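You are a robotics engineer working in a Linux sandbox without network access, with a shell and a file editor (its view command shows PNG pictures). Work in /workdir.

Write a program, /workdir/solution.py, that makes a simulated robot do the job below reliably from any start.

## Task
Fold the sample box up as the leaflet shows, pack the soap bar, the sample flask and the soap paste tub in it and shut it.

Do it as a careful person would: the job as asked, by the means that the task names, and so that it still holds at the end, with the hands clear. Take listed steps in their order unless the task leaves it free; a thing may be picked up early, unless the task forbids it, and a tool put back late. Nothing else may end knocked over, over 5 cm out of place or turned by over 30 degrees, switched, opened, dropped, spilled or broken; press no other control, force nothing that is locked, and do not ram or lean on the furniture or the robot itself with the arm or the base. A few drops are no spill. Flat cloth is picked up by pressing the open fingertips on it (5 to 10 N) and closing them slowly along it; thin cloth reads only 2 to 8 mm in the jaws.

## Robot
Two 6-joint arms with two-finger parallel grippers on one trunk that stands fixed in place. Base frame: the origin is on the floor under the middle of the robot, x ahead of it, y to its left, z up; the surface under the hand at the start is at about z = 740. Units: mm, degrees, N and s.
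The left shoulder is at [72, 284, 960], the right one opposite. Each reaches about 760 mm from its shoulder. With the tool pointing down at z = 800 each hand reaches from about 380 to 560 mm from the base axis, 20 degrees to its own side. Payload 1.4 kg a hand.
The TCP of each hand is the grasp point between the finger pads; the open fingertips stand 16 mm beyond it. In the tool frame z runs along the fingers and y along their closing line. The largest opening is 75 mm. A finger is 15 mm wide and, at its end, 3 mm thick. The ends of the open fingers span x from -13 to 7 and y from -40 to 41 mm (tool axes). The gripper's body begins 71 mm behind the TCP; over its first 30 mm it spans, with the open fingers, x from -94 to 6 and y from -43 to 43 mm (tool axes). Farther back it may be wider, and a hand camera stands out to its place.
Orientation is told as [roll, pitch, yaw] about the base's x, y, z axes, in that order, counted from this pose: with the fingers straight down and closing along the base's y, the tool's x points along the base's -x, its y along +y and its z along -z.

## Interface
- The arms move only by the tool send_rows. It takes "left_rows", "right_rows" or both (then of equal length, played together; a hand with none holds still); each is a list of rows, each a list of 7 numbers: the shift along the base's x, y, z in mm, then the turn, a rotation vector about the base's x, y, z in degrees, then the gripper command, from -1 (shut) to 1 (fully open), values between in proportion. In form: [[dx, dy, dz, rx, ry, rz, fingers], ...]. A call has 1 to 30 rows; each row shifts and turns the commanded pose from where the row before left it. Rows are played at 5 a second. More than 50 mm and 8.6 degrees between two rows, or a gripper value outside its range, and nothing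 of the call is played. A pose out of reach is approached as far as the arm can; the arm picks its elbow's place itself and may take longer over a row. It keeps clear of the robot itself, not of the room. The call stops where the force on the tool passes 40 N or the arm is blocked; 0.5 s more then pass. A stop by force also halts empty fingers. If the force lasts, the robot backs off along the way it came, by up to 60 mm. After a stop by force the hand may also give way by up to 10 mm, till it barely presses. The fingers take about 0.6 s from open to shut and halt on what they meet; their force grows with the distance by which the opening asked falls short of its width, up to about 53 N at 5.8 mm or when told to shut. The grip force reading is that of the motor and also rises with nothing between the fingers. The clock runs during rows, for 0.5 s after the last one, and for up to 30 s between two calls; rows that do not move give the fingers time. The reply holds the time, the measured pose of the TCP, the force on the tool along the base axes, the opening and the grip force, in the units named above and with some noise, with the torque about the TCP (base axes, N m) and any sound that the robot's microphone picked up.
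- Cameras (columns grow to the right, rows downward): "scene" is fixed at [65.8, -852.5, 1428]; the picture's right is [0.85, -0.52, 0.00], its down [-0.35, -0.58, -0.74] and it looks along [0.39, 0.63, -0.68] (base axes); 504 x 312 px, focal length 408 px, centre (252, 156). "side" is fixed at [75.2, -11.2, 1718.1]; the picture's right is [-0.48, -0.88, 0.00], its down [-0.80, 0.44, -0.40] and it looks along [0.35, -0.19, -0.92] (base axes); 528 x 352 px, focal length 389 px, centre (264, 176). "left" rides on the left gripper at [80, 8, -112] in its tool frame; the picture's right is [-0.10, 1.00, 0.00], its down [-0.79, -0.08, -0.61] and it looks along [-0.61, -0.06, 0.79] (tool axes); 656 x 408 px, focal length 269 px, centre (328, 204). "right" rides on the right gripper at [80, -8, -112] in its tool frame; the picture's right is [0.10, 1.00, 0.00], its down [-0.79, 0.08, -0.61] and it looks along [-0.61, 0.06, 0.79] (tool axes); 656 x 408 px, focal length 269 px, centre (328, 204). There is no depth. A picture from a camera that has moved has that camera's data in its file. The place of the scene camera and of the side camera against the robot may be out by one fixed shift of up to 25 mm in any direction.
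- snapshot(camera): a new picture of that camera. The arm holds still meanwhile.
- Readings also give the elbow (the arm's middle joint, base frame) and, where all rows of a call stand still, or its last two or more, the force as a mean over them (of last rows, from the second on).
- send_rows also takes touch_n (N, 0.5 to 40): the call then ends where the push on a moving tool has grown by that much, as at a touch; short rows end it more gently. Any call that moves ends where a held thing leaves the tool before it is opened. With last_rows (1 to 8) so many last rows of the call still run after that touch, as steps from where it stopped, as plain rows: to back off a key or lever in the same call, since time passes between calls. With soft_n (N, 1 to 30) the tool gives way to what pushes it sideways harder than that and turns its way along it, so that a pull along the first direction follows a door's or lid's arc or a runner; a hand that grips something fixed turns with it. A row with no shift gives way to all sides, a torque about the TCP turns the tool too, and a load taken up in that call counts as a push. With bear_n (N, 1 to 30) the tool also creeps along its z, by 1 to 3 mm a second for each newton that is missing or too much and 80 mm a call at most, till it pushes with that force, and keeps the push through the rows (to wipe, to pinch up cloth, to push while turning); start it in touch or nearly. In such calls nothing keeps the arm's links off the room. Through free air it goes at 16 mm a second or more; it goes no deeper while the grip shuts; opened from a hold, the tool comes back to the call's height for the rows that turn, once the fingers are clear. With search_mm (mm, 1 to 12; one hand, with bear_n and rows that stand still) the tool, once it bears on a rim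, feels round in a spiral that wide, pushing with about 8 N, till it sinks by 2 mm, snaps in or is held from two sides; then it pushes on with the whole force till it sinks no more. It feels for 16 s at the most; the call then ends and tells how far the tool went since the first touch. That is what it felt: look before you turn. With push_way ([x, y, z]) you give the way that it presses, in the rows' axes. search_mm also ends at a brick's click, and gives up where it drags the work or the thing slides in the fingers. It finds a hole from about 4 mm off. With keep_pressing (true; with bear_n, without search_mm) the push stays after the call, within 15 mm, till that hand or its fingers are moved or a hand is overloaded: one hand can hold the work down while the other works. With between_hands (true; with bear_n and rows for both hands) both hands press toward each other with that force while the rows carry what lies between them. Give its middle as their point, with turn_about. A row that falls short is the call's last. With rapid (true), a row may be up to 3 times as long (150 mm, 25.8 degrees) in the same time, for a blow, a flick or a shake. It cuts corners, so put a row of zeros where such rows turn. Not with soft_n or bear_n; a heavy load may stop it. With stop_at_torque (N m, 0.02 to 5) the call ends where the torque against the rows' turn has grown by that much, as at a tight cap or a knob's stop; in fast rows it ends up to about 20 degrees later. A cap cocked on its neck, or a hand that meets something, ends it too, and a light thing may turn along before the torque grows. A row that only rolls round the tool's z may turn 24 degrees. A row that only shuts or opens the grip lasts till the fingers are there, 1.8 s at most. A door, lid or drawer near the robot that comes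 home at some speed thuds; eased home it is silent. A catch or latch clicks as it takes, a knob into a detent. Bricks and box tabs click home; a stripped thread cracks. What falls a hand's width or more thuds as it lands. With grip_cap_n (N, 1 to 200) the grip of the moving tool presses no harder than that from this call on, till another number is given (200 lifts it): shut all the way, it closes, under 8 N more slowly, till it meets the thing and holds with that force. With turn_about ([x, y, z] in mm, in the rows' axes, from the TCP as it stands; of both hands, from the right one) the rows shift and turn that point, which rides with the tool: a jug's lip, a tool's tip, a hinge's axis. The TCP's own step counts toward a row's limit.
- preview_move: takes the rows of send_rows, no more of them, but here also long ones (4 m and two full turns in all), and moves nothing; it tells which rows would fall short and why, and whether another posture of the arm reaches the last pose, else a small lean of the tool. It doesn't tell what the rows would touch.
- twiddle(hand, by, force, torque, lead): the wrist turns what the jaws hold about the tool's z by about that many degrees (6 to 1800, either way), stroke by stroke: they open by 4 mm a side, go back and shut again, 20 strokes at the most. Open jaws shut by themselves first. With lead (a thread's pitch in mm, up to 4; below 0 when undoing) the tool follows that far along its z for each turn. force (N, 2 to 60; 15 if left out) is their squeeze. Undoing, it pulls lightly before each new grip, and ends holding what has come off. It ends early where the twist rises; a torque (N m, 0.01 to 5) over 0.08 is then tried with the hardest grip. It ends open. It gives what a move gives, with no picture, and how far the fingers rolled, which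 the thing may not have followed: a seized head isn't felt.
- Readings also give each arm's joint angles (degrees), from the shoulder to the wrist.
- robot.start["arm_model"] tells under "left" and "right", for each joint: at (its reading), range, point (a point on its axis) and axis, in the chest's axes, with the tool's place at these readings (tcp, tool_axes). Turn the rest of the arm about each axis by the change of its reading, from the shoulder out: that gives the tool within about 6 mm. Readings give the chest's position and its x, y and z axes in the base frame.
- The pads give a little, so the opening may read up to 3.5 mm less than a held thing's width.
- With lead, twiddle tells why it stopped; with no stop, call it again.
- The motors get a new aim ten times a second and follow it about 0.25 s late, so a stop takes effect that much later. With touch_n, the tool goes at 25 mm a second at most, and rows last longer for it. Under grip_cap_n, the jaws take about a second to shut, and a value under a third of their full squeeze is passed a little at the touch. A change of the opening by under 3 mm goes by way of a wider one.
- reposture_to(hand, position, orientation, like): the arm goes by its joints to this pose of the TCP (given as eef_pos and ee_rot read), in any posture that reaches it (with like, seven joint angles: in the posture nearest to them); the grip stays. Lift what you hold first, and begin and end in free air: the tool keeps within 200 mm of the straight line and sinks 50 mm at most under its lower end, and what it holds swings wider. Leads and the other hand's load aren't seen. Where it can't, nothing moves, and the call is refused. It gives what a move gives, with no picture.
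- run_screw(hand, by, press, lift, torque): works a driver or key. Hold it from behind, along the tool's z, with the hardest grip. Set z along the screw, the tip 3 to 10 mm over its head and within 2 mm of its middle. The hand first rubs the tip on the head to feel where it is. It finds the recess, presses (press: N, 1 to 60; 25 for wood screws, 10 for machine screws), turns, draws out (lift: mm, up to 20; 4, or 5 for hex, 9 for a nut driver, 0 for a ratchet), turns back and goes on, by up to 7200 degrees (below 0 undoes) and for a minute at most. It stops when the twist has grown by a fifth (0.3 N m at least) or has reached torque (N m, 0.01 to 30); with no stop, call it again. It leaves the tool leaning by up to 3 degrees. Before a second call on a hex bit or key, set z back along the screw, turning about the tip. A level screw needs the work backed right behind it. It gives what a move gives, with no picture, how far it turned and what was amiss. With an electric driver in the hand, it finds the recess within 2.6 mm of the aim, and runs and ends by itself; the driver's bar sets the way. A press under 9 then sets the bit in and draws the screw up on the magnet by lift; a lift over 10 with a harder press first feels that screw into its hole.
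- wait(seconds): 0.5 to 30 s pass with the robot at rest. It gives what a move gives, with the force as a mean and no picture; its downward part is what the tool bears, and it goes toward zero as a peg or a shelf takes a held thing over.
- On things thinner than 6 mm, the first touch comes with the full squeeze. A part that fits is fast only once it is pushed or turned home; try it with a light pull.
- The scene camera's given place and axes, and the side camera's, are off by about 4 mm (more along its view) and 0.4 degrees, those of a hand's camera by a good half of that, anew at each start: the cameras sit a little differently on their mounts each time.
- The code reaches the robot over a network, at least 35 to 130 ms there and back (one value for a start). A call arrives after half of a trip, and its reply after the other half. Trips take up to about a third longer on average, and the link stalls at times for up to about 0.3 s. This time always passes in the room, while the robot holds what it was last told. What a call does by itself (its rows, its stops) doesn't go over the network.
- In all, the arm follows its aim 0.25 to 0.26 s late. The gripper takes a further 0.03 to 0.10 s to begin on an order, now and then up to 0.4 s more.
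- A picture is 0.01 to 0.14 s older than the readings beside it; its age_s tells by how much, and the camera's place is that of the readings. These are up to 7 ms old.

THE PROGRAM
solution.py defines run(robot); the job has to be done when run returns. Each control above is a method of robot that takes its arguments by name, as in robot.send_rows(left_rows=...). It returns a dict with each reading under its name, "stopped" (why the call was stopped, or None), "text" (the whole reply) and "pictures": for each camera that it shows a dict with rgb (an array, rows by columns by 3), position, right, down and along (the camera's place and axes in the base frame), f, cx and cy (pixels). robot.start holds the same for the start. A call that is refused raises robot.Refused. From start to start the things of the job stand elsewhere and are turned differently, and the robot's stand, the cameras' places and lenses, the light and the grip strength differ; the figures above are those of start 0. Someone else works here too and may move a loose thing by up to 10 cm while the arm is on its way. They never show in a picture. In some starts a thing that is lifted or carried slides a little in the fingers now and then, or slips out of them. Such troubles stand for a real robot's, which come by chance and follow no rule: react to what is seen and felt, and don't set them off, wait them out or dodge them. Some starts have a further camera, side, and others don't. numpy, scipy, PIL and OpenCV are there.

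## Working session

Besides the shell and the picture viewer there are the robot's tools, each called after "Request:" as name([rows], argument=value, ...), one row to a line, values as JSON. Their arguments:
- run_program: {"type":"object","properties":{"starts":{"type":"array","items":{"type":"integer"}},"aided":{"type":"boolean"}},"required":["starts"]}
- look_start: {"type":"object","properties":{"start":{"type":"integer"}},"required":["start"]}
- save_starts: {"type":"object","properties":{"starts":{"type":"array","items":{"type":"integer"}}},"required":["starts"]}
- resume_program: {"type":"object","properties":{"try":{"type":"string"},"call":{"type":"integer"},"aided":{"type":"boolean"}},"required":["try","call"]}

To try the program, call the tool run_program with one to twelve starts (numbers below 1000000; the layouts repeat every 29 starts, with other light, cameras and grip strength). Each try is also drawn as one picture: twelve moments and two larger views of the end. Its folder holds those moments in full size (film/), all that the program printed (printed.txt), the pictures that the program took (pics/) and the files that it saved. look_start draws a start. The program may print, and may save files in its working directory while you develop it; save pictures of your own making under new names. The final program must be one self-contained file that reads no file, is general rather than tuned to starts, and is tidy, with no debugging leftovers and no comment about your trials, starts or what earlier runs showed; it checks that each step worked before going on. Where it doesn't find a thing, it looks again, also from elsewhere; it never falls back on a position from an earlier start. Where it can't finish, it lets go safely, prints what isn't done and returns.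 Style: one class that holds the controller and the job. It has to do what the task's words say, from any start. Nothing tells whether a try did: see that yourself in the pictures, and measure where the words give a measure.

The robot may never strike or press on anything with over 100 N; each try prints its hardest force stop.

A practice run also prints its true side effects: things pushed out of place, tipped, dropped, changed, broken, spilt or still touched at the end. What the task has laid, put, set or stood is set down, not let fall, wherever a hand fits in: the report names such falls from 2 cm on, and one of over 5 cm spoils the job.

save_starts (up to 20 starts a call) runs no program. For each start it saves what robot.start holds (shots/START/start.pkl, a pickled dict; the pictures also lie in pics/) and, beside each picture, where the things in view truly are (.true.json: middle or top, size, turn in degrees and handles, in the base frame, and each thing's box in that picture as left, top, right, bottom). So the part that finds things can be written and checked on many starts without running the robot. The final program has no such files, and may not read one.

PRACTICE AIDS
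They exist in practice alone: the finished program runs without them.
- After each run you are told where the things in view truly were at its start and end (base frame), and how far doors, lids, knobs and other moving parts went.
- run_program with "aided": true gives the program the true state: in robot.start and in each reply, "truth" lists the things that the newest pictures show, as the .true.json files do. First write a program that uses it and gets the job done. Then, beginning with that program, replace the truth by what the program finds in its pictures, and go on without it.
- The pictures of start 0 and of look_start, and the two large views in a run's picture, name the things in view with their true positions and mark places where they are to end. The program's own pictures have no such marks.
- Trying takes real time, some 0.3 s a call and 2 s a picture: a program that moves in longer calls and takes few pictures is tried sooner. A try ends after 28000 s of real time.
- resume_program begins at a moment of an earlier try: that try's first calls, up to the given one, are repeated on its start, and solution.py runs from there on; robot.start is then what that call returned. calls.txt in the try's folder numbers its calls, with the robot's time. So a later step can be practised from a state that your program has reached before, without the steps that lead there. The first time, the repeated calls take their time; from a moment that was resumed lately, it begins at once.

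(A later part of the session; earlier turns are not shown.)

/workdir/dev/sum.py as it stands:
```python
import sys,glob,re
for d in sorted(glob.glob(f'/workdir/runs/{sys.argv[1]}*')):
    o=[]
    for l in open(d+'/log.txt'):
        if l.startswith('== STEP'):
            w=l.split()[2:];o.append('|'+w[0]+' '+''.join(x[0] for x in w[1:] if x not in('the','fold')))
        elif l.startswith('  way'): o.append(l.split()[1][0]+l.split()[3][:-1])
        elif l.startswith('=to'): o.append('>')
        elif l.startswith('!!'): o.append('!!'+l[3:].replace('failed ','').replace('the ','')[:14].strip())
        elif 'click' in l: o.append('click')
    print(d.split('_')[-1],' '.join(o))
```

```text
Could not pack the soap bar: the soap bar is not to be seen
Could not pack the soap bar: the soap bar is not to be seen
Could not pack the soap bar: the soap bar is not to be seen
Could not pack the soap bar: the soap bar is not to be seen

start 3: the program ran to its end; ended at 2498 s after 983 calls; force stops 0; side effects: none; picture: runs/085_start3/film.png
truly, at the start (base frame, mm): sample box middle [432.0, 201.0, 741.0], turned 22.0 degrees; soap bar middle [463.0, -67.0, 751.0], turned 164.0 degrees; sample box inside top [432.0, 202.0, 743.0], turned 22.0 degrees; sample flask middle [383.0, -172.0, 750.0], turned -1.0 degrees; soap paste tub middle [563.0, -175.0, 750.0], turned -31.0 degrees; sample box left side middle [324.0, 158.0, 741.0], turned to 0.0 degrees (shut 90.0, open 0.0); sample box left front ear middle [364.0, 58.0, 741.0], turned to -0.0 degrees (shut 90.0, open 0.0); sample box left back ear middle [286.0, 256.0, 741.0], turned to 0.0 degrees (shut 90.0, open 0.0); sample box inner wall middle [491.0, 50.0, 741.0], turned to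 -0.0 degrees (shut 90.0, open 0.0); sample box front wall middle [471.0, 102.0, 741.0], turned to -0.0 degrees (shut 90.0, open 0.0); sample box wall top middle [481.0, 76.0, 741.0], turned to -0.0 degrees (shut 90.0, open 0.0); sample box back wall middle [393.0, 299.0, 741.0], turned to -0.0 degrees (shut 90.0, open 0.0); sample box left lid wing middle [257.0, 358.0, 741.0], turned to 0.0 degrees (shut 90.0, open 0.0); sample box right side middle [540.0, 243.0, 741.0], turned to 0.0 degrees (shut 90.0, open 0.0); sample box right front ear middle [580.0, 143.0, 741.0], turned to -0.0 degrees (shut 90.0, open 0.0); sample box lid middle [356.0, 393.0, 741.0], turned to -0.0 degrees (shut 90.0, open 0.0)
truly, at the end (base frame, mm): sample box middle [363.0, 114.0, 741.0], turned -20.0 degrees; soap bar middle [382.0, 91.0, 754.0], turned 160.0 degrees; sample box inside top [364.0, 115.0, 743.0], turned -20.0 degrees; sample flask middle [373.0, 157.0, 753.0], turned -16.0 degrees; soap paste tub middle [307.0, 115.0, 753.0], turned 44.0 degrees; sample box left lid wing middle [352.0, 329.0, 800.0], turned to 98.3 degrees (shut 90.0, open 0.0); sample box lid flap middle [459.0, 378.0, 823.0], turned to 48.1 degrees (shut 90.0, open 0.0); sample box lid middle [432.0, 303.0, 781.0], turned to -0.6 degrees (shut 90.0, open 0.0); sample box left back ear middle [330.0, 210.0, 766.0], turned to 88.7 degrees (shut 90.0, open 0.0); sample box left side middle [277.0, 145.0, 766.0], turned to 89.3 degrees (shut 90.0, open 0.0); sample box right lid wing middle [511.0, 271.0, 800.0], turned to 96.6 degrees (shut 90.0, open 0.0); sample box back wall middle [399.0, 212.0, 749.0], turned to 18.8 degrees (shut 90.0, open 0.0); refill can middle [530.0, -485.0, 823.0],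 turned -90.0 degrees; sample box right back ear middle [451.0, 167.0, 767.0], turned to 87.2 degrees (shut 90.0, open 0.0); sample box left front ear middle [278.0, 61.0, 766.0], turned to 89.6 degrees (shut 90.0, open 0.0); sample box wall top middle [337.0, 40.0, 791.0], turned to 82.3 degrees (shut 90.0, open 0.0)
truly, parts that move: sample box left side turns from 90 (shut) to 0 (open) degrees: 0 at the start, 0 to 139.8 on the way, 89.3 at the end; sample box left front ear turns from 90 (shut) to 0 (open) degrees: -0 at the start, -7.6 to 152.5 on the way, 89.6 at the end; sample box left back ear turns from 90 (shut) to 0 (open) degrees: 0 at the start, -7.8 to 150.2 on the way, 88.7 at the end; sample box inner wall turns from 90 (shut) to 0 (open) degrees: -0 at the start, -0 to 124 on the way, 96.8 at the end; sample box front wall turns from 90 (shut) to 0 (open) degrees: -0 at the start, -0.6 to 114.1 on the way, 89.5 at the end; sample box wall top turns from 90 (shut) to 0 (open) degrees: -0 at the start, -1.8 to 83.7 on the way, 82.3 at the end; sample box back wall turns from 90 (shut) to 0 (open) degrees: -0 at the start, -1.5 to 63.2 on the way, 18.8 at the end; sample box left lid wing turns from 90 (shut) to 0 (open) degrees: 0 at the start, 0 to 164.5 on the way, 98.3 at the end
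Could not roll the front wall over: the inner wall did not come down
Could not fold the right lid wing up: the card slipped out of the fingers
Could not fold the lid flap in: the card slipped out of the fingers
Could not fold the back wall up: no arm can get at it
Could not fold the back wall up: no arm can get at it

start 4: the program ran to its end; ended at 2285 s after 860 calls; force stops 0; side effects: none; picture: runs/085_start4/film.png
truly, at the start (base frame, mm): sample box middle [429.0, -103.0, 741.0], turned -19.0 degrees; soap bar middle [389.0, -431.0, 751.0], turned -106.0 degrees; sample box inside top [429.0, -102.0, 743.0], turned -19.0 degrees; sample flask middle [642.0, -351.0, 750.0], turned -21.0 degrees; soap paste tub middle [586.0, -465.0, 750.0], turned 20.0 degrees; sample box left side middle [319.0, -67.0, 741.0], turned to 0.0 degrees (shut 90.0, open 0.0); sample box left back ear middle [352.0, 34.0, 741.0], turned to 0.0 degrees (shut 90.0, open 0.0); sample box inner wall middle [377.0, -257.0, 741.0], turned to 0.0 degrees (shut 90.0, open 0.0); sample box left front ear middle [285.0, -168.0, 741.0], turned to -0.0 degrees (shut 90.0, open 0.0); sample box wall top middle [386.0, -231.0, 741.0], turned to -0.0 degrees (shut 90.0, open 0.0); sample box left lid wing middle [395.0, 130.0, 741.0], turned to 0.0 degrees (shut 90.0, open 0.0); sample box back wall middle [462.0, -3.0, 741.0], turned to -0.0 degrees (shut 90.0, open 0.0); sample box front wall middle [395.0, -204.0, 741.0], turned to -0.0 degrees (shut 90.0, open 0.0); sample box right front ear middle [505.0, -242.0, 741.0], turned to -0.0 degrees (shut 90.0, open 0.0); sample box lid middle [495.0, 93.0, 741.0], turned to 0.0 degrees (shut 90.0, open 0.0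); sample box right side middle [539.0, -140.0, 741.0], turned to 0.0 degrees (shut 90.0, open 0.0)
truly, at the end (base frame, mm): sample box middle [360.0, -209.0, 741.0], turned -22.0 degrees; soap bar middle [322.0, -205.0, 754.0], turned -19.0 degrees; sample box inside top [360.0, -207.0, 743.0], turned -22.0 degrees; sample flask middle [392.0, -183.0, 753.0], turned -28.0 degrees; soap paste tub middle [392.0, -248.0, 753.0], turned 152.0 degrees; sample box lid flap middle [380.0, -158.0, 925.0], turned to 77.2 degrees (shut 90.0, open 0.0); sample box wall top middle [330.0, -281.0, 791.0], turned to 80.2 degrees (shut 90.0, open 0.0); sample box front wall middle [329.0, -284.0, 766.0], turned to 89.5 degrees (shut 90.0, open 0.0); sample box inner wall middle [332.0, -278.0, 768.0], turned to 98.9 degrees (shut 90.0, open 0.0); sample box left front ear middle [273.0, -258.0, 765.0], turned to 89.6 degrees (shut 90.0, open 0.0); sample box left lid wing middle [308.0, -107.0, 851.0], turned to 91.6 degrees (shut 90.0, open 0.0); sample box right front ear middle [388.0, -304.0, 765.0], turned to 89.6 degrees (shut 90.0, open 0.0); sample box lid middle [395.0, -121.0, 853.0], turned to 56.0 degrees (shut 90.0, open 0.0); sample box right lid wing middle [465.0, -170.0, 851.0], turned to 100.4 degrees (shut 90.0, open 0.0); sample box left side middle [276.0, -175.0, 766.0], turned to 91.6 degrees (shut 90.0, open 0.0); sample box right side middle [444.0, -243.0, 766.0], turned to 91.5 degrees (shut 90.0, open 0.0)
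truly, parts that move: sample box left side turns from 90 (shut) to 0 (open) degrees: 0 at the start, 0 to 139.7 on the way, 91.6 at the end; sample box left back ear turns from 90 (shut) to 0 (open) degrees: 0 at the start, -7.6 to 149.1 on the way, 88.8 at the end; sample box inner wall turns from 90 (shut) to 0 (open) degrees: 0 at the start, 0 to 123.9 on the way, 98.9 at the end; sample box left front ear turns from 90 (shut) to 0 (open) degrees: -0 at the start, -7.3 to 149.1 on the way, 89.6 at the end; sample box wall top turns from 90 (shut) to 0 (open) degrees: -0 at the start, -0.9 to 82.4 on the way, 80.2 at the end; sample box left lid wing turns from 90 (shut) to 0 (open) degrees: 0 at the start, 0 to 153.3 on the way, 91.6 at the end; sample box back wall turns from 90 (shut) to 0 (open) degrees: -0 at the start, -1.2 to 90.5 on the way, 53 at the end; sample box front wall turns from 90 (shut) to 0 (open) degrees: -0 at the start, -0.2 to 90.7 on the way, 89.5 at the end
Could not fold the right side up: the card slipped out of the fingers
Could not pack the sample flask: it is not where it was

start 11: the program ran to its end; ended at 1772 s after 655 calls; force stops 0; side effects: none; picture: runs/085_start11/film.png
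truly, at the start (base frame, mm): sample box middle [385.0, 187.0, 741.0], turned 29.0 degrees; soap bar middle [667.0, -128.0, 751.0], turned -40.0 degrees; sample box inside top [384.0, 189.0, 743.0], turned 29.0 degrees; sample flask middle [722.0, 85.0, 750.0], turned -8.0 degrees; soap paste tub middle [532.0, -83.0, 750.0], turned -89.0 degrees; sample box back wall middle [334.0, 280.0, 741.0], turned to -0.0 degrees (shut 90.0, open 0.0); sample box left side middle [283.0, 131.0, 741.0], turned to 0.0 degrees (shut 90.0, open 0.0); sample box left back ear middle [232.0, 224.0, 741.0], turned to 0.0 degrees (shut 90.0, open 0.0); sample box front wall middle [436.0, 94.0, 741.0], turned to -0.0 degrees (shut 90.0, open 0.0); sample box right side middle [487.0, 244.0, 741.0], turned to 0.0 degrees (shut 90.0, open 0.0); sample box left front ear middle [335.0, 37.0, 741.0], turned to -0.0 degrees (shut 90.0, open 0.0); sample box right back ear middle [435.0, 336.0, 741.0], turned to 0.0 degrees (shut 90.0, open 0.0); sample box wall top middle [450.0, 70.0, 741.0], turned to -0.0 degrees (shut 90.0, open 0.0); sample box lid middle [285.0, 369.0, 741.0], turned to 0.0 degrees (shut 90.0, open 0.0); sample box left lid wing middle [190.0, 320.0, 741.0], turned to 0.0 degrees (shut 90.0, open 0.0); sample box inner wall middle [463.0, 46.0, 741.0], turned to 0.0 degrees (shut 90.0, open 0.0)
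truly, at the end (base frame, mm): sample box middle [346.0, 278.0, 741.0], turned -164.0 degrees; soap bar middle [667.0, -128.0, 751.0], turned -40.0 degrees; sample box inside top [347.0, 277.0, 743.0], turned -164.0 degrees; sample flask middle [722.0, 85.0, 750.0], turned -8.0 degrees; soap paste tub middle [532.0, -83.0, 750.0], turned -89.0 degrees; sample box wall top middle [324.0, 354.0, 791.0], turned to 84.8 degrees (shut 90.0, open 0.0); sample box right front ear middle [264.0, 336.0, 766.0], turned to 89.6 degrees (shut 90.0, open 0.0); sample box inner wall middle [325.0, 350.0, 767.0], turned to 94.3 degrees (shut 90.0, open 0.0); sample box front wall middle [323.0, 357.0, 766.0], turned to 89.4 degrees (shut 90.0, open 0.0); sample box right side middle [258.0, 252.0, 766.0], turned to 89.4 degrees (shut 90.0, open 0.0); sample box left front ear middle [384.0, 371.0, 766.0], turned to 89.6 degrees (shut 90.0, open 0.0); sample box right back ear middle [307.0, 184.0, 766.0], turned to 88.4 degrees (shut 90.0, open 0.0); sample box left side middle [434.0, 304.0, 766.0], turned to 89.2 degrees (shut 90.0, open 0.0); sample box left back ear middle [430.0, 221.0, 766.0], turned to 88.8 degrees (shut 90.0, open 0.0); sample box back wall middle [375.0, 179.0, 753.0], turned to 28.2 degrees (shut 90.0, open 0.0); sample box right lid wing middle [317.0, 75.0, 818.0], turned to 96.0 degrees (shut 90.0, open 0.0)
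truly, parts that move: sample box back wall turns from 90 (shut) to 0 (open) degrees: -0 at the start, -0.8 to 65.8 on the way, 28.2 at the end; sample box left side turns from 90 (shut) to 0 (open) degrees: 0 at the start, 0 to 140.7 on the way, 89.2 at the end; sample box left back ear turns from 90 (shut) to 0 (open) degrees: 0 at the start, -9.7 to 150.3 on the way, 88.8 at the end; sample box front wall turns from 90 (shut) to 0 (open) degrees: -0 at the start, -0.6 to 90.7 on the way, 89.4 at the end; sample box right side turns from 90 (shut) to 0 (open) degrees: 0 at the start, 0 to 140.4 on the way, 89.4 at the end; sample box left front ear turns from 90 (shut) to 0 (open) degrees: -0 at the start, -9.4 to 149.6 on the way, 89.6 at the end; sample box right back ear turns from 90 (shut) to 0 (open) degrees: 0 at the start, -9.1 to 149.6 on the way, 88.4 at the end; sample box wall top turns from 90 (shut) to 0 (open) degrees: -0 at the start, -0.9 to 87 on the way, 84.8 at the end
Could not pack the sample flask: it is not where it was
Could not pack the sample flask: it is not where it was
Could not pack the sample flask: it is not where it was
Could not pack the sample flask: it is not where it was

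start 13: the program ran to its end; ended at 2267 s after 852 calls; force stops 1, the hardest at 40 N; side effects: none; picture: runs/085_start13/film.png
truly, at the start (base frame, mm): sample box middle [371.0, 13.0, 741.0], turned 48.0 degrees; soap bar middle [613.0, -54.0, 751.0], turned -13.0 degrees; sample box inside top [369.0, 14.0, 743.0], turned 48.0 degrees; sample flask middle [569.0, -234.0, 750.0], turned -67.0 degrees; soap paste tub middle [706.0, -205.0, 750.0], turned -72.0 degrees; sample box back wall middle [291.0, 83.0, 741.0], turned to -0.0 degrees (shut 90.0, open 0.0); sample box left front ear middle [374.0, -145.0, 741.0], turned to -0.0 degrees (shut 90.0, open 0.0); sample box right back ear middle [369.0, 170.0, 741.0], turned to 0.0 degrees (shut 90.0, open 0.0); sample box lid middle [216.0, 151.0, 741.0], turned to 0.0 degrees (shut 90.0, open 0.0); sample box right side middle [448.0, 100.0, 741.0], turned to 0.0 degrees (shut 90.0, open 0.0); sample box right lid wing middle [284.0, 232.0, 741.0], turned to 0.0 degrees (shut 90.0, open 0.0); sample box left back ear middle [215.0, -4.0, 741.0], turned to 0.0 degrees (shut 90.0, open 0.0); sample box left side middle [293.0, -74.0, 741.0], turned to 0.0 degrees (shut 90.0, open 0.0); sample box left lid wing middle [143.0, 74.0, 741.0], turned to 0.0 degrees (shut 90.0, open 0.0); sample box wall top middle [471.0, -76.0, 741.0], turned to -0.0 degrees (shut 90.0, open 0.0); sample box front wall middle [450.0, -58.0, 741.0], turned to -0.0 degrees (shut 90.0, open 0.0)
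truly, at the end (base frame, mm): sample box middle [319.0, 15.0, 741.0], turned 5.0 degrees; soap bar middle [352.0, -2.0, 754.0], turned 5.0 degrees; sample box inside top [319.0, 17.0, 743.0], turned 5.0 degrees; sample flask middle [314.0, 59.0, 753.0], turned 5.0 degrees; soap paste tub middle [278.0, -12.0, 753.0], turned 85.0 degrees; box folding leaflet middle [555.0, 288.0, 873.0], turned -45.0 degrees; sample box back wall middle [312.0, 97.0, 766.0], turned to 87.5 degrees (shut 90.0, open 0.0); sample box left back ear middle [248.0, 87.0, 766.0], turned to 89.4 degrees (shut 90.0, open 0.0); sample box wall top middle [326.0, -63.0, 791.0], turned to 83.0 degrees (shut 90.0, open 0.0); sample box right back ear middle [376.0, 99.0, 766.0], turned to 89.4 degrees (shut 90.0, open 0.0); sample box left front ear middle [264.0, -69.0, 766.0], turned to 89.6 degrees (shut 90.0, open 0.0); sample box front wall middle [327.0, -67.0, 766.0], turned to 89.5 degrees (shut 90.0, open 0.0); sample box inner wall middle [326.0, -60.0, 767.0], turned to 96.1 degrees (shut 90.0, open 0.0); sample box lid flap middle [326.0, -55.0, 768.0], turned to 86.3 degrees (shut 90.0, open 0.0); sample box lid middle [319.0, 22.0, 789.0], turned to 93.4 degrees (shut 90.0, open 0.0); sample box right front ear middle [389.0, -57.0, 766.0], turned to 89.6 degrees (shut 90.0, open 0.0)
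truly, parts that move: sample box back wall turns from 90 (shut) to 0 (open) degrees: -0 at the start, -1.2 to 90.5 on the way, 87.5 at the end; sample box left front ear turns from 90 (shut) to 0 (open) degrees: -0 at the start, -5.7 to 149.9 on the way, 89.6 at the end; sample box right back ear turns from 90 (shut) to 0 (open) degrees: 0 at the start, -6.6 to 149.3 on the way, 89.4 at the end; sample box lid turns from 90 (shut) to 0 (open) degrees: 0 at the start, -33.2 to 93.4 on the way, 93.4 at the end; sample box right side turns from 90 (shut) to 0 (open) degrees: 0 at the start, 0 to 138.9 on the way, 89.4 at the end; sample box right lid wing turns from 90 (shut) to 0 (open) degrees: 0 at the start, 0 to 159.6 on the way, 94.2 at the end; sample box left back ear turns from 90 (shut) to 0 (open) degrees: 0 at the start, -5.9 to 149.9 on the way, 89.4 at the end; sample box left side turns from 90 (shut) to 0 (open) degrees: 0 at the start, 0 to 138.5 on the way, 89.4 at the end
The box is folded, packed and shut.

start 17: the program ran to its end; ended at 368 s after 135 calls; force stops 0; side effects: none; picture: runs/085_start17/film.png
truly, at the start (base frame, mm): sample box middle [365.0, 162.0, 741.0], turned -6.0 degrees; soap bar middle [348.0, -142.0, 751.0], turned -84.0 degrees; sample box inside top [365.0, 164.0, 743.0], turned -6.0 degrees; sample flask middle [590.0, -177.0, 750.0], turned -36.0 degrees; soap paste tub middle [454.0, -145.0, 750.0], turned 61.0 degrees; sample box left side middle [249.0, 175.0, 741.0], turned to 0.0 degrees (shut 90.0, open 0.0); sample box front wall middle [353.0, 57.0, 741.0], turned to -0.0 degrees (shut 90.0, open 0.0); sample box left front ear middle [238.0, 68.0, 741.0], turned to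 -0.0 degrees (shut 90.0, open 0.0); sample box wall top middle [350.0, 29.0, 741.0], turned to -0.0 degrees (shut 90.0, open 0.0); sample box inner wall middle [347.0, 2.0, 741.0], turned to 0.0 degrees (shut 90.0, open 0.0); sample box back wall middle [376.0, 268.0, 741.0], turned to -0.0 degrees (shut 90.0, open 0.0); refill can middle [480.0, -535.0, 823.0], turned -90.0 degrees; sample box left back ear middle [261.0, 280.0, 741.0], turned to 0.0 degrees (shut 90.0, open 0.0); sample box right side middle [480.0, 150.0, 741.0], turned to 0.0 degrees (shut 90.0, open 0.0); sample box right front ear middle [468.0, 43.0, 741.0], turned to -0.0 degrees (shut 90.0, open 0.0); sample box right back ear middle [492.0, 255.0, 741.0], turned to 0.0 degrees (shut 90.0, open 0.0)
truly, at the end (base frame, mm): sample box middle [371.0, 160.0, 741.0], turned -5.0 degrees; soap bar middle [348.0, -142.0, 751.0], turned -84.0 degrees; sample box inside top [371.0, 162.0, 743.0], turned -5.0 degrees; sample flask middle [590.0, -177.0, 750.0], turned -36.0 degrees; soap paste tub middle [454.0, -145.0, 750.0], turned 61.0 degrees; sample box left lid wing middle [283.0, 378.0, 742.0], turned to -0.0 degrees (shut 90.0, open 0.0); sample box left back ear middle [264.0, 275.0, 742.0], turned to 0.0 degrees (shut 90.0, open 0.0); sample box lid middle [388.0, 366.0, 742.0], turned to -0.1 degrees (shut 90.0, open 0.0); sample box back wall middle [380.0, 266.0, 742.0], turned to 0.1 degrees (shut 90.0, open 0.0); sample box lid flap middle [396.0, 463.0, 742.0], turned to -0.0 degrees (shut 90.0, open 0.0); sample box left side middle [255.0, 169.0, 742.0], turned to 0.0 degrees (shut 90.0, open 0.0); refill can middle [480.0, -535.0, 823.0], turned -90.0 degrees; sample box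 right lid wing middle [494.0, 361.0, 742.0], turned to 0.0 degrees (shut 90.0, open 0.0); sample box right back ear middle [495.0, 256.0, 742.0], turned to 0.5 degrees (shut 90.0, open 0.0); sample box right side middle [487.0, 150.0, 742.0], turned to 0.1 degrees (shut 90.0, open 0.0); sample box left front ear middle [247.0, 62.0, 742.0], turned to 0.2 degrees (shut 90.0, open 0.0)
truly, parts that move: sample box left side turns from 90 (shut) to 0 (open) degrees: 0 at the start, 0 to 0 on the way, 0 at the end; sample box front wall turns from 90 (shut) to 0 (open) degrees: -0 at the start, -0 to 0.1 on the way, 0.1 at the end; sample box left front ear turns from 90 (shut) to 0 (open) degrees: -0 at the start, -0 to 0.2 on the way, 0.2 at the end; sample box wall top turns from 90 (shut) to 0 (open) degrees: -0 at the start, -0 to -0 on the way, -0 at the end; sample box inner wall turns from 90 (shut) to 0 (open) degrees: 0 at the start, 0 to 0 on the way, -0 at the end; sample box back wall turns from 90 (shut) to 0 (open) degrees: -0 at the start, -0 to 0.1 on the way, 0.1 at the end; sample box left back ear turns from 90 (shut) to 0 (open) degrees: 0 at the start, 0 to 0 on the way, 0 at the end; sample box right side turns from 90 (shut) to 0 (open) degrees: 0 at the start, 0 to 1.1 on the way, 0.1 at the end
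Could not fold the right side up: the card slipped out of the fingers
Could not fold the right side up: the card slipped out of the fingers
Could not fold the right side up: the card slipped out of the fingers
Could not fold the right side up: the card slipped out of the fingers

start 18: the program ran to its end; ended at 2465 s after 928 calls; force stops 0; side effects: none; picture: runs/085_start18/film.png
truly, at the start (base frame, mm): sample box middle [424.0, 93.0, 741.0], turned 34.0 degrees; soap bar middle [553.0, -139.0, 751.0], turned -49.0 degrees; sample box inside top [423.0, 94.0, 743.0], turned 34.0 degrees; sample flask middle [683.0, -185.0, 750.0], turned 19.0 degrees; soap paste tub middle [652.0, -53.0, 750.0], turned 60.0 degrees; sample box left back ear middle [269.0, 117.0, 741.0], turned to 0.0 degrees (shut 90.0, open 0.0); sample box back wall middle [365.0, 181.0, 741.0], turned to -0.0 degrees (shut 90.0, open 0.0); sample box left side middle [328.0, 29.0, 741.0], turned to 0.0 degrees (shut 90.0, open 0.0); sample box left lid wing middle [220.0, 209.0, 741.0], turned to 0.0 degrees (shut 90.0, open 0.0); sample box left front ear middle [388.0, -61.0, 741.0], turned to -0.0 degrees (shut 90.0, open 0.0); sample box lid middle [309.0, 265.0, 741.0], turned to 0.0 degrees (shut 90.0, open 0.0); sample box front wall middle [483.0, 5.0, 741.0], turned to -0.0 degrees (shut 90.0, open 0.0); sample box right back ear middle [462.0, 245.0, 741.0], turned to 0.0 degrees (shut 90.0, open 0.0); sample box right side middle [521.0, 157.0, 741.0], turned to 0.0 degrees (shut 90.0, open 0.0); sample box wall top middle [499.0, -19.0, 741.0], turned to -0.0 degrees (shut 90.0, open 0.0); sample box right lid wing middle [396.0, 327.0,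 741.0], turned to 0.0 degrees (shut 90.0, open 0.0)
truly, at the end (base frame, mm): sample box middle [478.0, -56.0, 741.0], turned 19.0 degrees; soap bar middle [451.0, -69.0, 754.0], turned 15.0 degrees; sample box inside top [477.0, -54.0, 743.0], turned 19.0 degrees; sample flask middle [476.0, -14.0, 753.0], turned 3.0 degrees; soap paste tub middle [520.0, -59.0, 753.0], turned 137.0 degrees; sample box lid flap middle [448.0, 31.0, 936.0], turned to 65.7 degrees (shut 90.0, open 0.0); box folding leaflet middle [584.0, 322.0, 873.0], turned -45.0 degrees; sample box lid middle [441.0, 52.0, 852.0], turned to 48.6 degrees (shut 90.0, open 0.0); sample box left front ear middle [443.0, -150.0, 767.0], turned to 89.6 degrees (shut 90.0, open 0.0); sample box left lid wing middle [364.0, 6.0, 854.0], turned to 86.2 degrees (shut 90.0, open 0.0); sample box left side middle [391.0, -85.0, 766.0], turned to 89.0 degrees (shut 90.0, open 0.0); sample box wall top middle [503.0, -130.0, 791.0], turned to 86.1 degrees (shut 90.0, open 0.0); sample box right lid wing middle [531.0, 62.0, 854.0], turned to 86.2 degrees (shut 90.0, open 0.0); sample box front wall middle [504.0, -133.0, 766.0], turned to 89.4 degrees (shut 90.0, open 0.0); sample box inner wall middle [502.0, -127.0, 767.0], turned to 93.0 degrees (shut 90.0, open 0.0)
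truly, parts that move: sample box left back ear turns from 90 (shut) to 0 (open) degrees: 0 at the start, -6.8 to 149.7 on the way, 87 at the end; sample box back wall turns from 90 (shut) to 0 (open) degrees: -0 at the start, -1.2 to 90.5 on the way, 43.8 at the end; sample box left side turns from 90 (shut) to 0 (open) degrees: 0 at the start, 0 to 139.3 on the way, 89 at the end; sample box left lid wing turns from 90 (shut) to 0 (open) degrees: 0 at the start, 0 to 159.9 on the way, 86.2 at the end; sample box left front ear turns from 90 (shut) to 0 (open) degrees: -0 at the start, -6.7 to 150.1 on the way, 89.6 at the end; sample box lid turns from 90 (shut) to 0 (open) degrees: 0 at the start, -1.7 to 89.4 on the way, 48.6 at the end; sample box front wall turns from 90 (shut) to 0 (open) degrees: -0 at the start, -0.6 to 90.6 on the way, 89.4 at the end; sample box right back ear turns from 90 (shut) to 0 (open) degrees: 0 at the start, -7.7 to 144.8 on the way, 86.1 at the end
Could not fold the left lid wing up: the card slipped out of the fingers
Could not fold the right lid wing up: the card slipped out of the fingers

start 23: the program ran to its end; ended at 2706 s after 1074 calls; force stops 0; side effects: none; picture: runs/085_start23/film.png
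truly, at the start (base frame, mm): sample box middle [260.0, 277.0, 741.0], turned 83.0 degrees; soap bar middle [607.0, 234.0, 751.0], turned -36.0 degrees; sample box inside top [259.0, 277.0, 743.0], turned 83.0 degrees; sample flask middle [651.0, 339.0, 750.0], turned -8.0 degrees; soap paste tub middle [580.0, 485.0, 750.0], turned -58.0 degrees; sample box right side middle [275.0, 392.0, 741.0], turned to 0.0 degrees (shut 90.0, open 0.0); sample box front wall middle [366.0, 264.0, 741.0], turned to -0.0 degrees (shut 90.0, open 0.0); sample box right front ear middle [381.0, 379.0, 741.0], turned to -0.0 degrees (shut 90.0, open 0.0); sample box wall top middle [394.0, 260.0, 741.0], turned to -0.0 degrees (shut 90.0, open 0.0); sample box left side middle [246.0, 161.0, 741.0], turned to 0.0 degrees (shut 90.0, open 0.0); sample box back wall middle [155.0, 290.0, 741.0], turned to -0.0 degrees (shut 90.0, open 0.0); sample box right back ear middle [170.0, 405.0, 741.0], turned to 0.0 degrees (shut 90.0, open 0.0); sample box inner wall middle [421.0, 257.0, 741.0], turned to 0.0 degrees (shut 90.0, open 0.0); sample box left front ear middle [353.0, 148.0, 741.0], turned to -0.0 degrees (shut 90.0, open 0.0); box folding leaflet middle [230.0, 583.0, 873.0], turned 1.0 degrees; sample box left back ear middle [141.0, 174.0, 741.0], turned to 0.0 degrees (shut 90.0, open 0.0)
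truly, at the end (base frame, mm): sample box middle [390.0, 284.0, 741.0], turned 175.0 degrees; soap bar middle [413.0, 300.0, 754.0], turned -4.0 degrees; sample box inside top [390.0, 282.0, 743.0], turned 175.0 degrees; sample flask middle [402.0, 237.0, 753.0], turned -5.0 degrees; soap paste tub middle [348.0, 307.0, 757.0], turned 26.0 degrees; sample box wall top middle [398.0, 362.0, 791.0], turned to 82.5 degrees (shut 90.0, open 0.0); sample box right front ear middle [335.0, 368.0, 767.0], turned to 89.6 degrees (shut 90.0, open 0.0); sample box right side middle [299.0, 292.0, 766.0], turned to 88.8 degrees (shut 90.0, open 0.0); sample box inner wall middle [397.0, 358.0, 767.0], turned to 96.6 degrees (shut 90.0, open 0.0); sample box front wall middle [398.0, 365.0, 766.0], turned to 89.5 degrees (shut 90.0, open 0.0); sample box right back ear middle [319.0, 211.0, 767.0], turned to 88.9 degrees (shut 90.0, open 0.0); sample box left front ear middle [460.0, 356.0, 767.0], turned to 89.6 degrees (shut 90.0, open 0.0); sample box right lid wing middle [287.0, 116.0, 811.0], turned to 88.3 degrees (shut 90.0, open 0.0); box folding leaflet middle [231.0, 589.0, 873.0], turned 2.0 degrees; sample box left side middle [482.0, 275.0, 766.0], turned to 88.8 degrees (shut 90.0, open 0.0); sample box left back ear middle [447.0, 199.0, 767.0], turned to 88.2 degrees (shut 90.0, open 0.0)
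truly, parts that move: sample box right side turns from 90 (shut) to 0 (open) degrees: 0 at the start, 0 to 139.7 on the way, 88.8 at the end; sample box front wall turns from 90 (shut) to 0 (open) degrees: -0 at the start, -0.1 to 90.6 on the way, 89.5 at the end; sample box right front ear turns from 90 (shut) to 0 (open) degrees: -0 at the start, -7.3 to 146.3 on the way, 89.6 at the end; sample box wall top turns from 90 (shut) to 0 (open) degrees: -0 at the start, -1.4 to 84.2 on the way, 82.5 at the end; sample box left side turns from 90 (shut) to 0 (open) degrees: 0 at the start, 0 to 139.2 on the way, 88.8 at the end; sample box back wall turns from 90 (shut) to 0 (open) degrees: -0 at the start, -1.7 to 6.6 on the way, 2.6 at the end; sample box right back ear turns from 90 (shut) to 0 (open) degrees: 0 at the start, -7.6 to 149.6 on the way, 88.9 at the end; sample box inner wall turns from 90 (shut) to 0 (open) degrees: 0 at the start, 0 to 125.1 on the way, 96.6 at the end
Could not fold the left back ear in: the box is not where it was
Could not fold the left back ear in: the box is not where it was
Could not crease the inner wall: the card slipped out of the fingers
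Could not crease the inner wall: the card slipped out of the fingers
```

```bash
cd /workdir && python3 dev/sum.py 085; wc -l src/*.py; grep -c '!!' runs/085_*/log.txt
```

```text
start0 |1 rsu r2.0 !!card slipped o |2 rsu r1.8 |3 lsu > l2.7 |4 lfei |5 rfei |6 lbei |7 rbei |8 ciw > l2.7 |9 ciw l2.1 !!card slipped o |10 rfwo > l4.2 r1.5 click |11 llwu > r2.9 |12 llwi r1.6 |13 rlwu > r2.0 |14 rlwi > r2.5 |15 lfi r1.5 |16 bwu > r3.5 l1.3 |17 psf r0.4 |18 psb r3.0 |19 psb r0.3 |20 pspt r1.7 |21 sl r4.5 l1.0 !!vision obs 7s
start1 |1 lsu l0.6 |2 rsu l0.8 |3 lfei |4 rfei |5 rfei |6 lbei > l0.4 |7 lbei |8 lbei |9 rbei |10 rbei |11 ciw > r1.5 !!card slipped o |12 rfwo > r4.4 l0.8 click |13 llwu r1.1 > l1.8 |14 llwi l2.6 |15 rlwu l1.1 |16 rlwi l1.3 |17 lfi > l2.7 |18 bwu > !!vision obs 5s l4.7 r2.7 |19 llwu > l1.3 |20 llwi l1.8 |21 lfi l1.3 |22 lfi l1.4 |23 bwu > l4.2 r2.1 !!vision obs 13s |24 llwu > l3.4 |25 llwi > l1.3 !!vision obs 8s |26 llwu > l0.6
start11 |1 rsu l0.1 |2 lsu l0.8 |3 lfei |4 rfei |5 rfei |6 lbei |7 lbei |8 rbei |9 ciw > r2.2 |10 rfwo > > l4.3 r1.3 click |11 llwu > r1.8 |12 llwi > r1.7 |13 rlwu > r1.5 |14 rlwi r1.9 |15 lfi > l2.1 |16 bwu > l3.3 r3.0 |17 psf l4.3 !!it is not wher |18 psf l4.5 !!it is not wher |19 psf l3.9 !!it is not wher |20 psf l4.2 !!it is not wher
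start13 |1 rsu l0.6 |2 lsu > l0.8 |3 lfei |4 rfei |5 rfei |6 lbei |7 lbei |8 rbei |9 rbei |10 ciw r2.4 |11 rfwo > r4.2 l3.2 click |12 llwu > l2.8 |13 llwi l2.6 |14 rlwu l0.3 |15 rlwi l0.5 |16 lfi > l1.6 |17 bwu > l5.3 r2.8 !!vision obs 8s |18 lfi > !!vision obs 5s l1.1 |19 bwu > !!vision obs 4s l5.9 r2.1 |20 bwu > l5.8 r1.3 |21 psf r1.3 |22 psb r1.7 |23 psb r0.1 |24 pspt r3.3 |25 sl l3.3 r0.1
start17 |1 rsu l1.9 !!card slipped o |2 rsu l1.4 !!card slipped o |3 rsu l1.5 !!card slipped o |4 rsu l1.3 !!card slipped o
start18 |1 lsu l0.3 |2 rsu l0.7 |3 lfei |4 rfei > l0.9 |5 rfei |6 lbei |7 lbei |8 rbei |9 ciw > r2.1 !!vision obs 7s |10 rfwo > r3.7 l1.0 click |11 llwu > l2.4 !!card slipped o |12 llwu l3.1 |13 llwi > l1.2 |14 rlwu l0.6 !!card slipped o |15 rlwu l0.1 |16 rlwi l0.6 |17 lfi l1.0 |18 bwu > l4.5 r1.2 |19 psf r1.4 |20 psb r0.7 |21 pspt r1.9 |22 pspt l0.2 |23 sl > l2.8 r1.0 |24 sl l1.7 r0.6 |25 sl l2.2 r0.8 |26 sl l1.8 r0.7
start2 |1 rsu l1.0 |2 lsu > l0.9 |3 lfei |4 lfei |5 rfei |6 rfei |7 lfei |8 rfei |9 lbei > l1.3 |10 lbei > l0.2 |11 lbei |12 rbei !!box is not whe |13 rbei |14 rbei |15 ciw > l2.5 |16 rfwo > l4.6 r3.8 click |17 llwu > l0.9 !!card slipped o |18 llwu l1.5 |19 llwi l0.9 |20 rlwu > > r5.2 |21 rlwi l0.7 > l2.0 |22 lfi l0.8 |23 bwu > l4.1 r3.4 |24 psf l0.8 |25 psb !!soap bar is no |26 psb !!soap bar is no |27 psb !!soap bar is no |28 psb !!soap bar is no
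start23 |1 rsu l0.7 |2 lsu > l0.6 |3 lfei |4 lfei |5 rfei |6 rfei |7 lbei > l1.4 !!box is not whe |8 lfei |9 lbei |10 lbei > l2.5 !!box is not whe |11 lbei |12 rbei |13 rbei |14 ciw > l1.9 !!card slipped o |15 ciw l1.8 !!card slipped o !!vision obs 12s |16 rfwo > l4.1 r2.9 click |17 llwu > l2.1 |18 llwi l1.5 |19 rlwu > r3.0 |20 rlwi r2.9 |21 lfi > l2.0 |22 bwu > l5.0 r3.6 |23 psf l0.7 |24 psb l2.6 |25 pspt l5.6 |26 pspt l16.7 |27 pspt l16.3 |28 sl r2.6 l0.4 |29 sl r2.6 l0.7 |30 sl r2.7 l0.8 |31 sl r2.6 l0.3
start3 |1 rsu l1.6 |2 lsu l2.0 |3 lfei |4 rfei > r2.2 |5 rfei |6 lbei |7 rbei |8 ciw > l3.2 !!vision obs 8s |9 rfwo > r3.2 l2.2 !!inner wall did |10 lsu > l3.5 |11 rsu l2.0 |12 rfwo > r2.8 l1.6 click |13 lbei |14 llwu > l2.0 |15 llwi l1.4 |16 rlwu l1.5 !!card slipped o |17 rlwu l1.0 |18 rlwi l1.7 |19 lfi l0.6 !!card slipped o !!vision obs 5s |20 lfi l0.9 |21 bwu l1.3 r1.3 |22 psf l1.7 |23 psb l0.6 |24 pspt r1.4 |25 pspt l0.8 |26 pspt |27 sl > > l4.3 r3.2 |28 bwu !!no arm can get |29 bwu !!no arm can get |30 bwu > l5.6 r3.2
start4 |1 rsu r1.3 !!card slipped o |2 rsu r1.3 |3 lsu r2.6 |4 lfei |5 rfei |6 lbei |7 rbei > l1.9 |8 rbei |9 ciw r2.6 |10 rfwo r1.5 l0.9 click |11 llwu > r2.2 |12 llwi r2.0 |13 rlwu r2.4 |14 rlwi > r2.0 |15 lfi l0.2 |16 bwu > l3.4 r0.9 |17 psf r0.9 !!it is not wher |18 psf r-0.0 |19 psb r0.3 |20 pspt r0.7 |21 sl l2.2 r0.1 |22 sl l0.9 r-0.5 |23 sl l1.3 r-0.0 !!vision obs 18s |24 sl l1.1 r0.3 !!vision obs 7s
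   314 src/00_head.py
    67 src/03_vision.py
   174 src/04_box.py
    42 src/04s_samples.py
    84 src/05_strokes.py
     3 src/08_class.py
   158 src/10_motion.py
   197 src/20_calib.py
    96 src/25_track.py
   130 src/30_plan.py
   212 src/40_fold.py
    75 src/45_front.py
    93 src/47_pack.py
   105 src/48_lid.py
   153 src/60_job.py
     4 src/90_run.py
  1907 total
runs/085_start0/log.txt:3
runs/085_start1/log.txt:4
runs/085_start11/log.txt:4
runs/085_start13/log.txt:3
runs/085_start17/log.txt:4
runs/085_start18/log.txt:3
runs/085_start2/log.txt:6
runs/085_start23/log.txt:5
runs/085_start3/log.txt:7
runs/085_start4/log.txt:4
```

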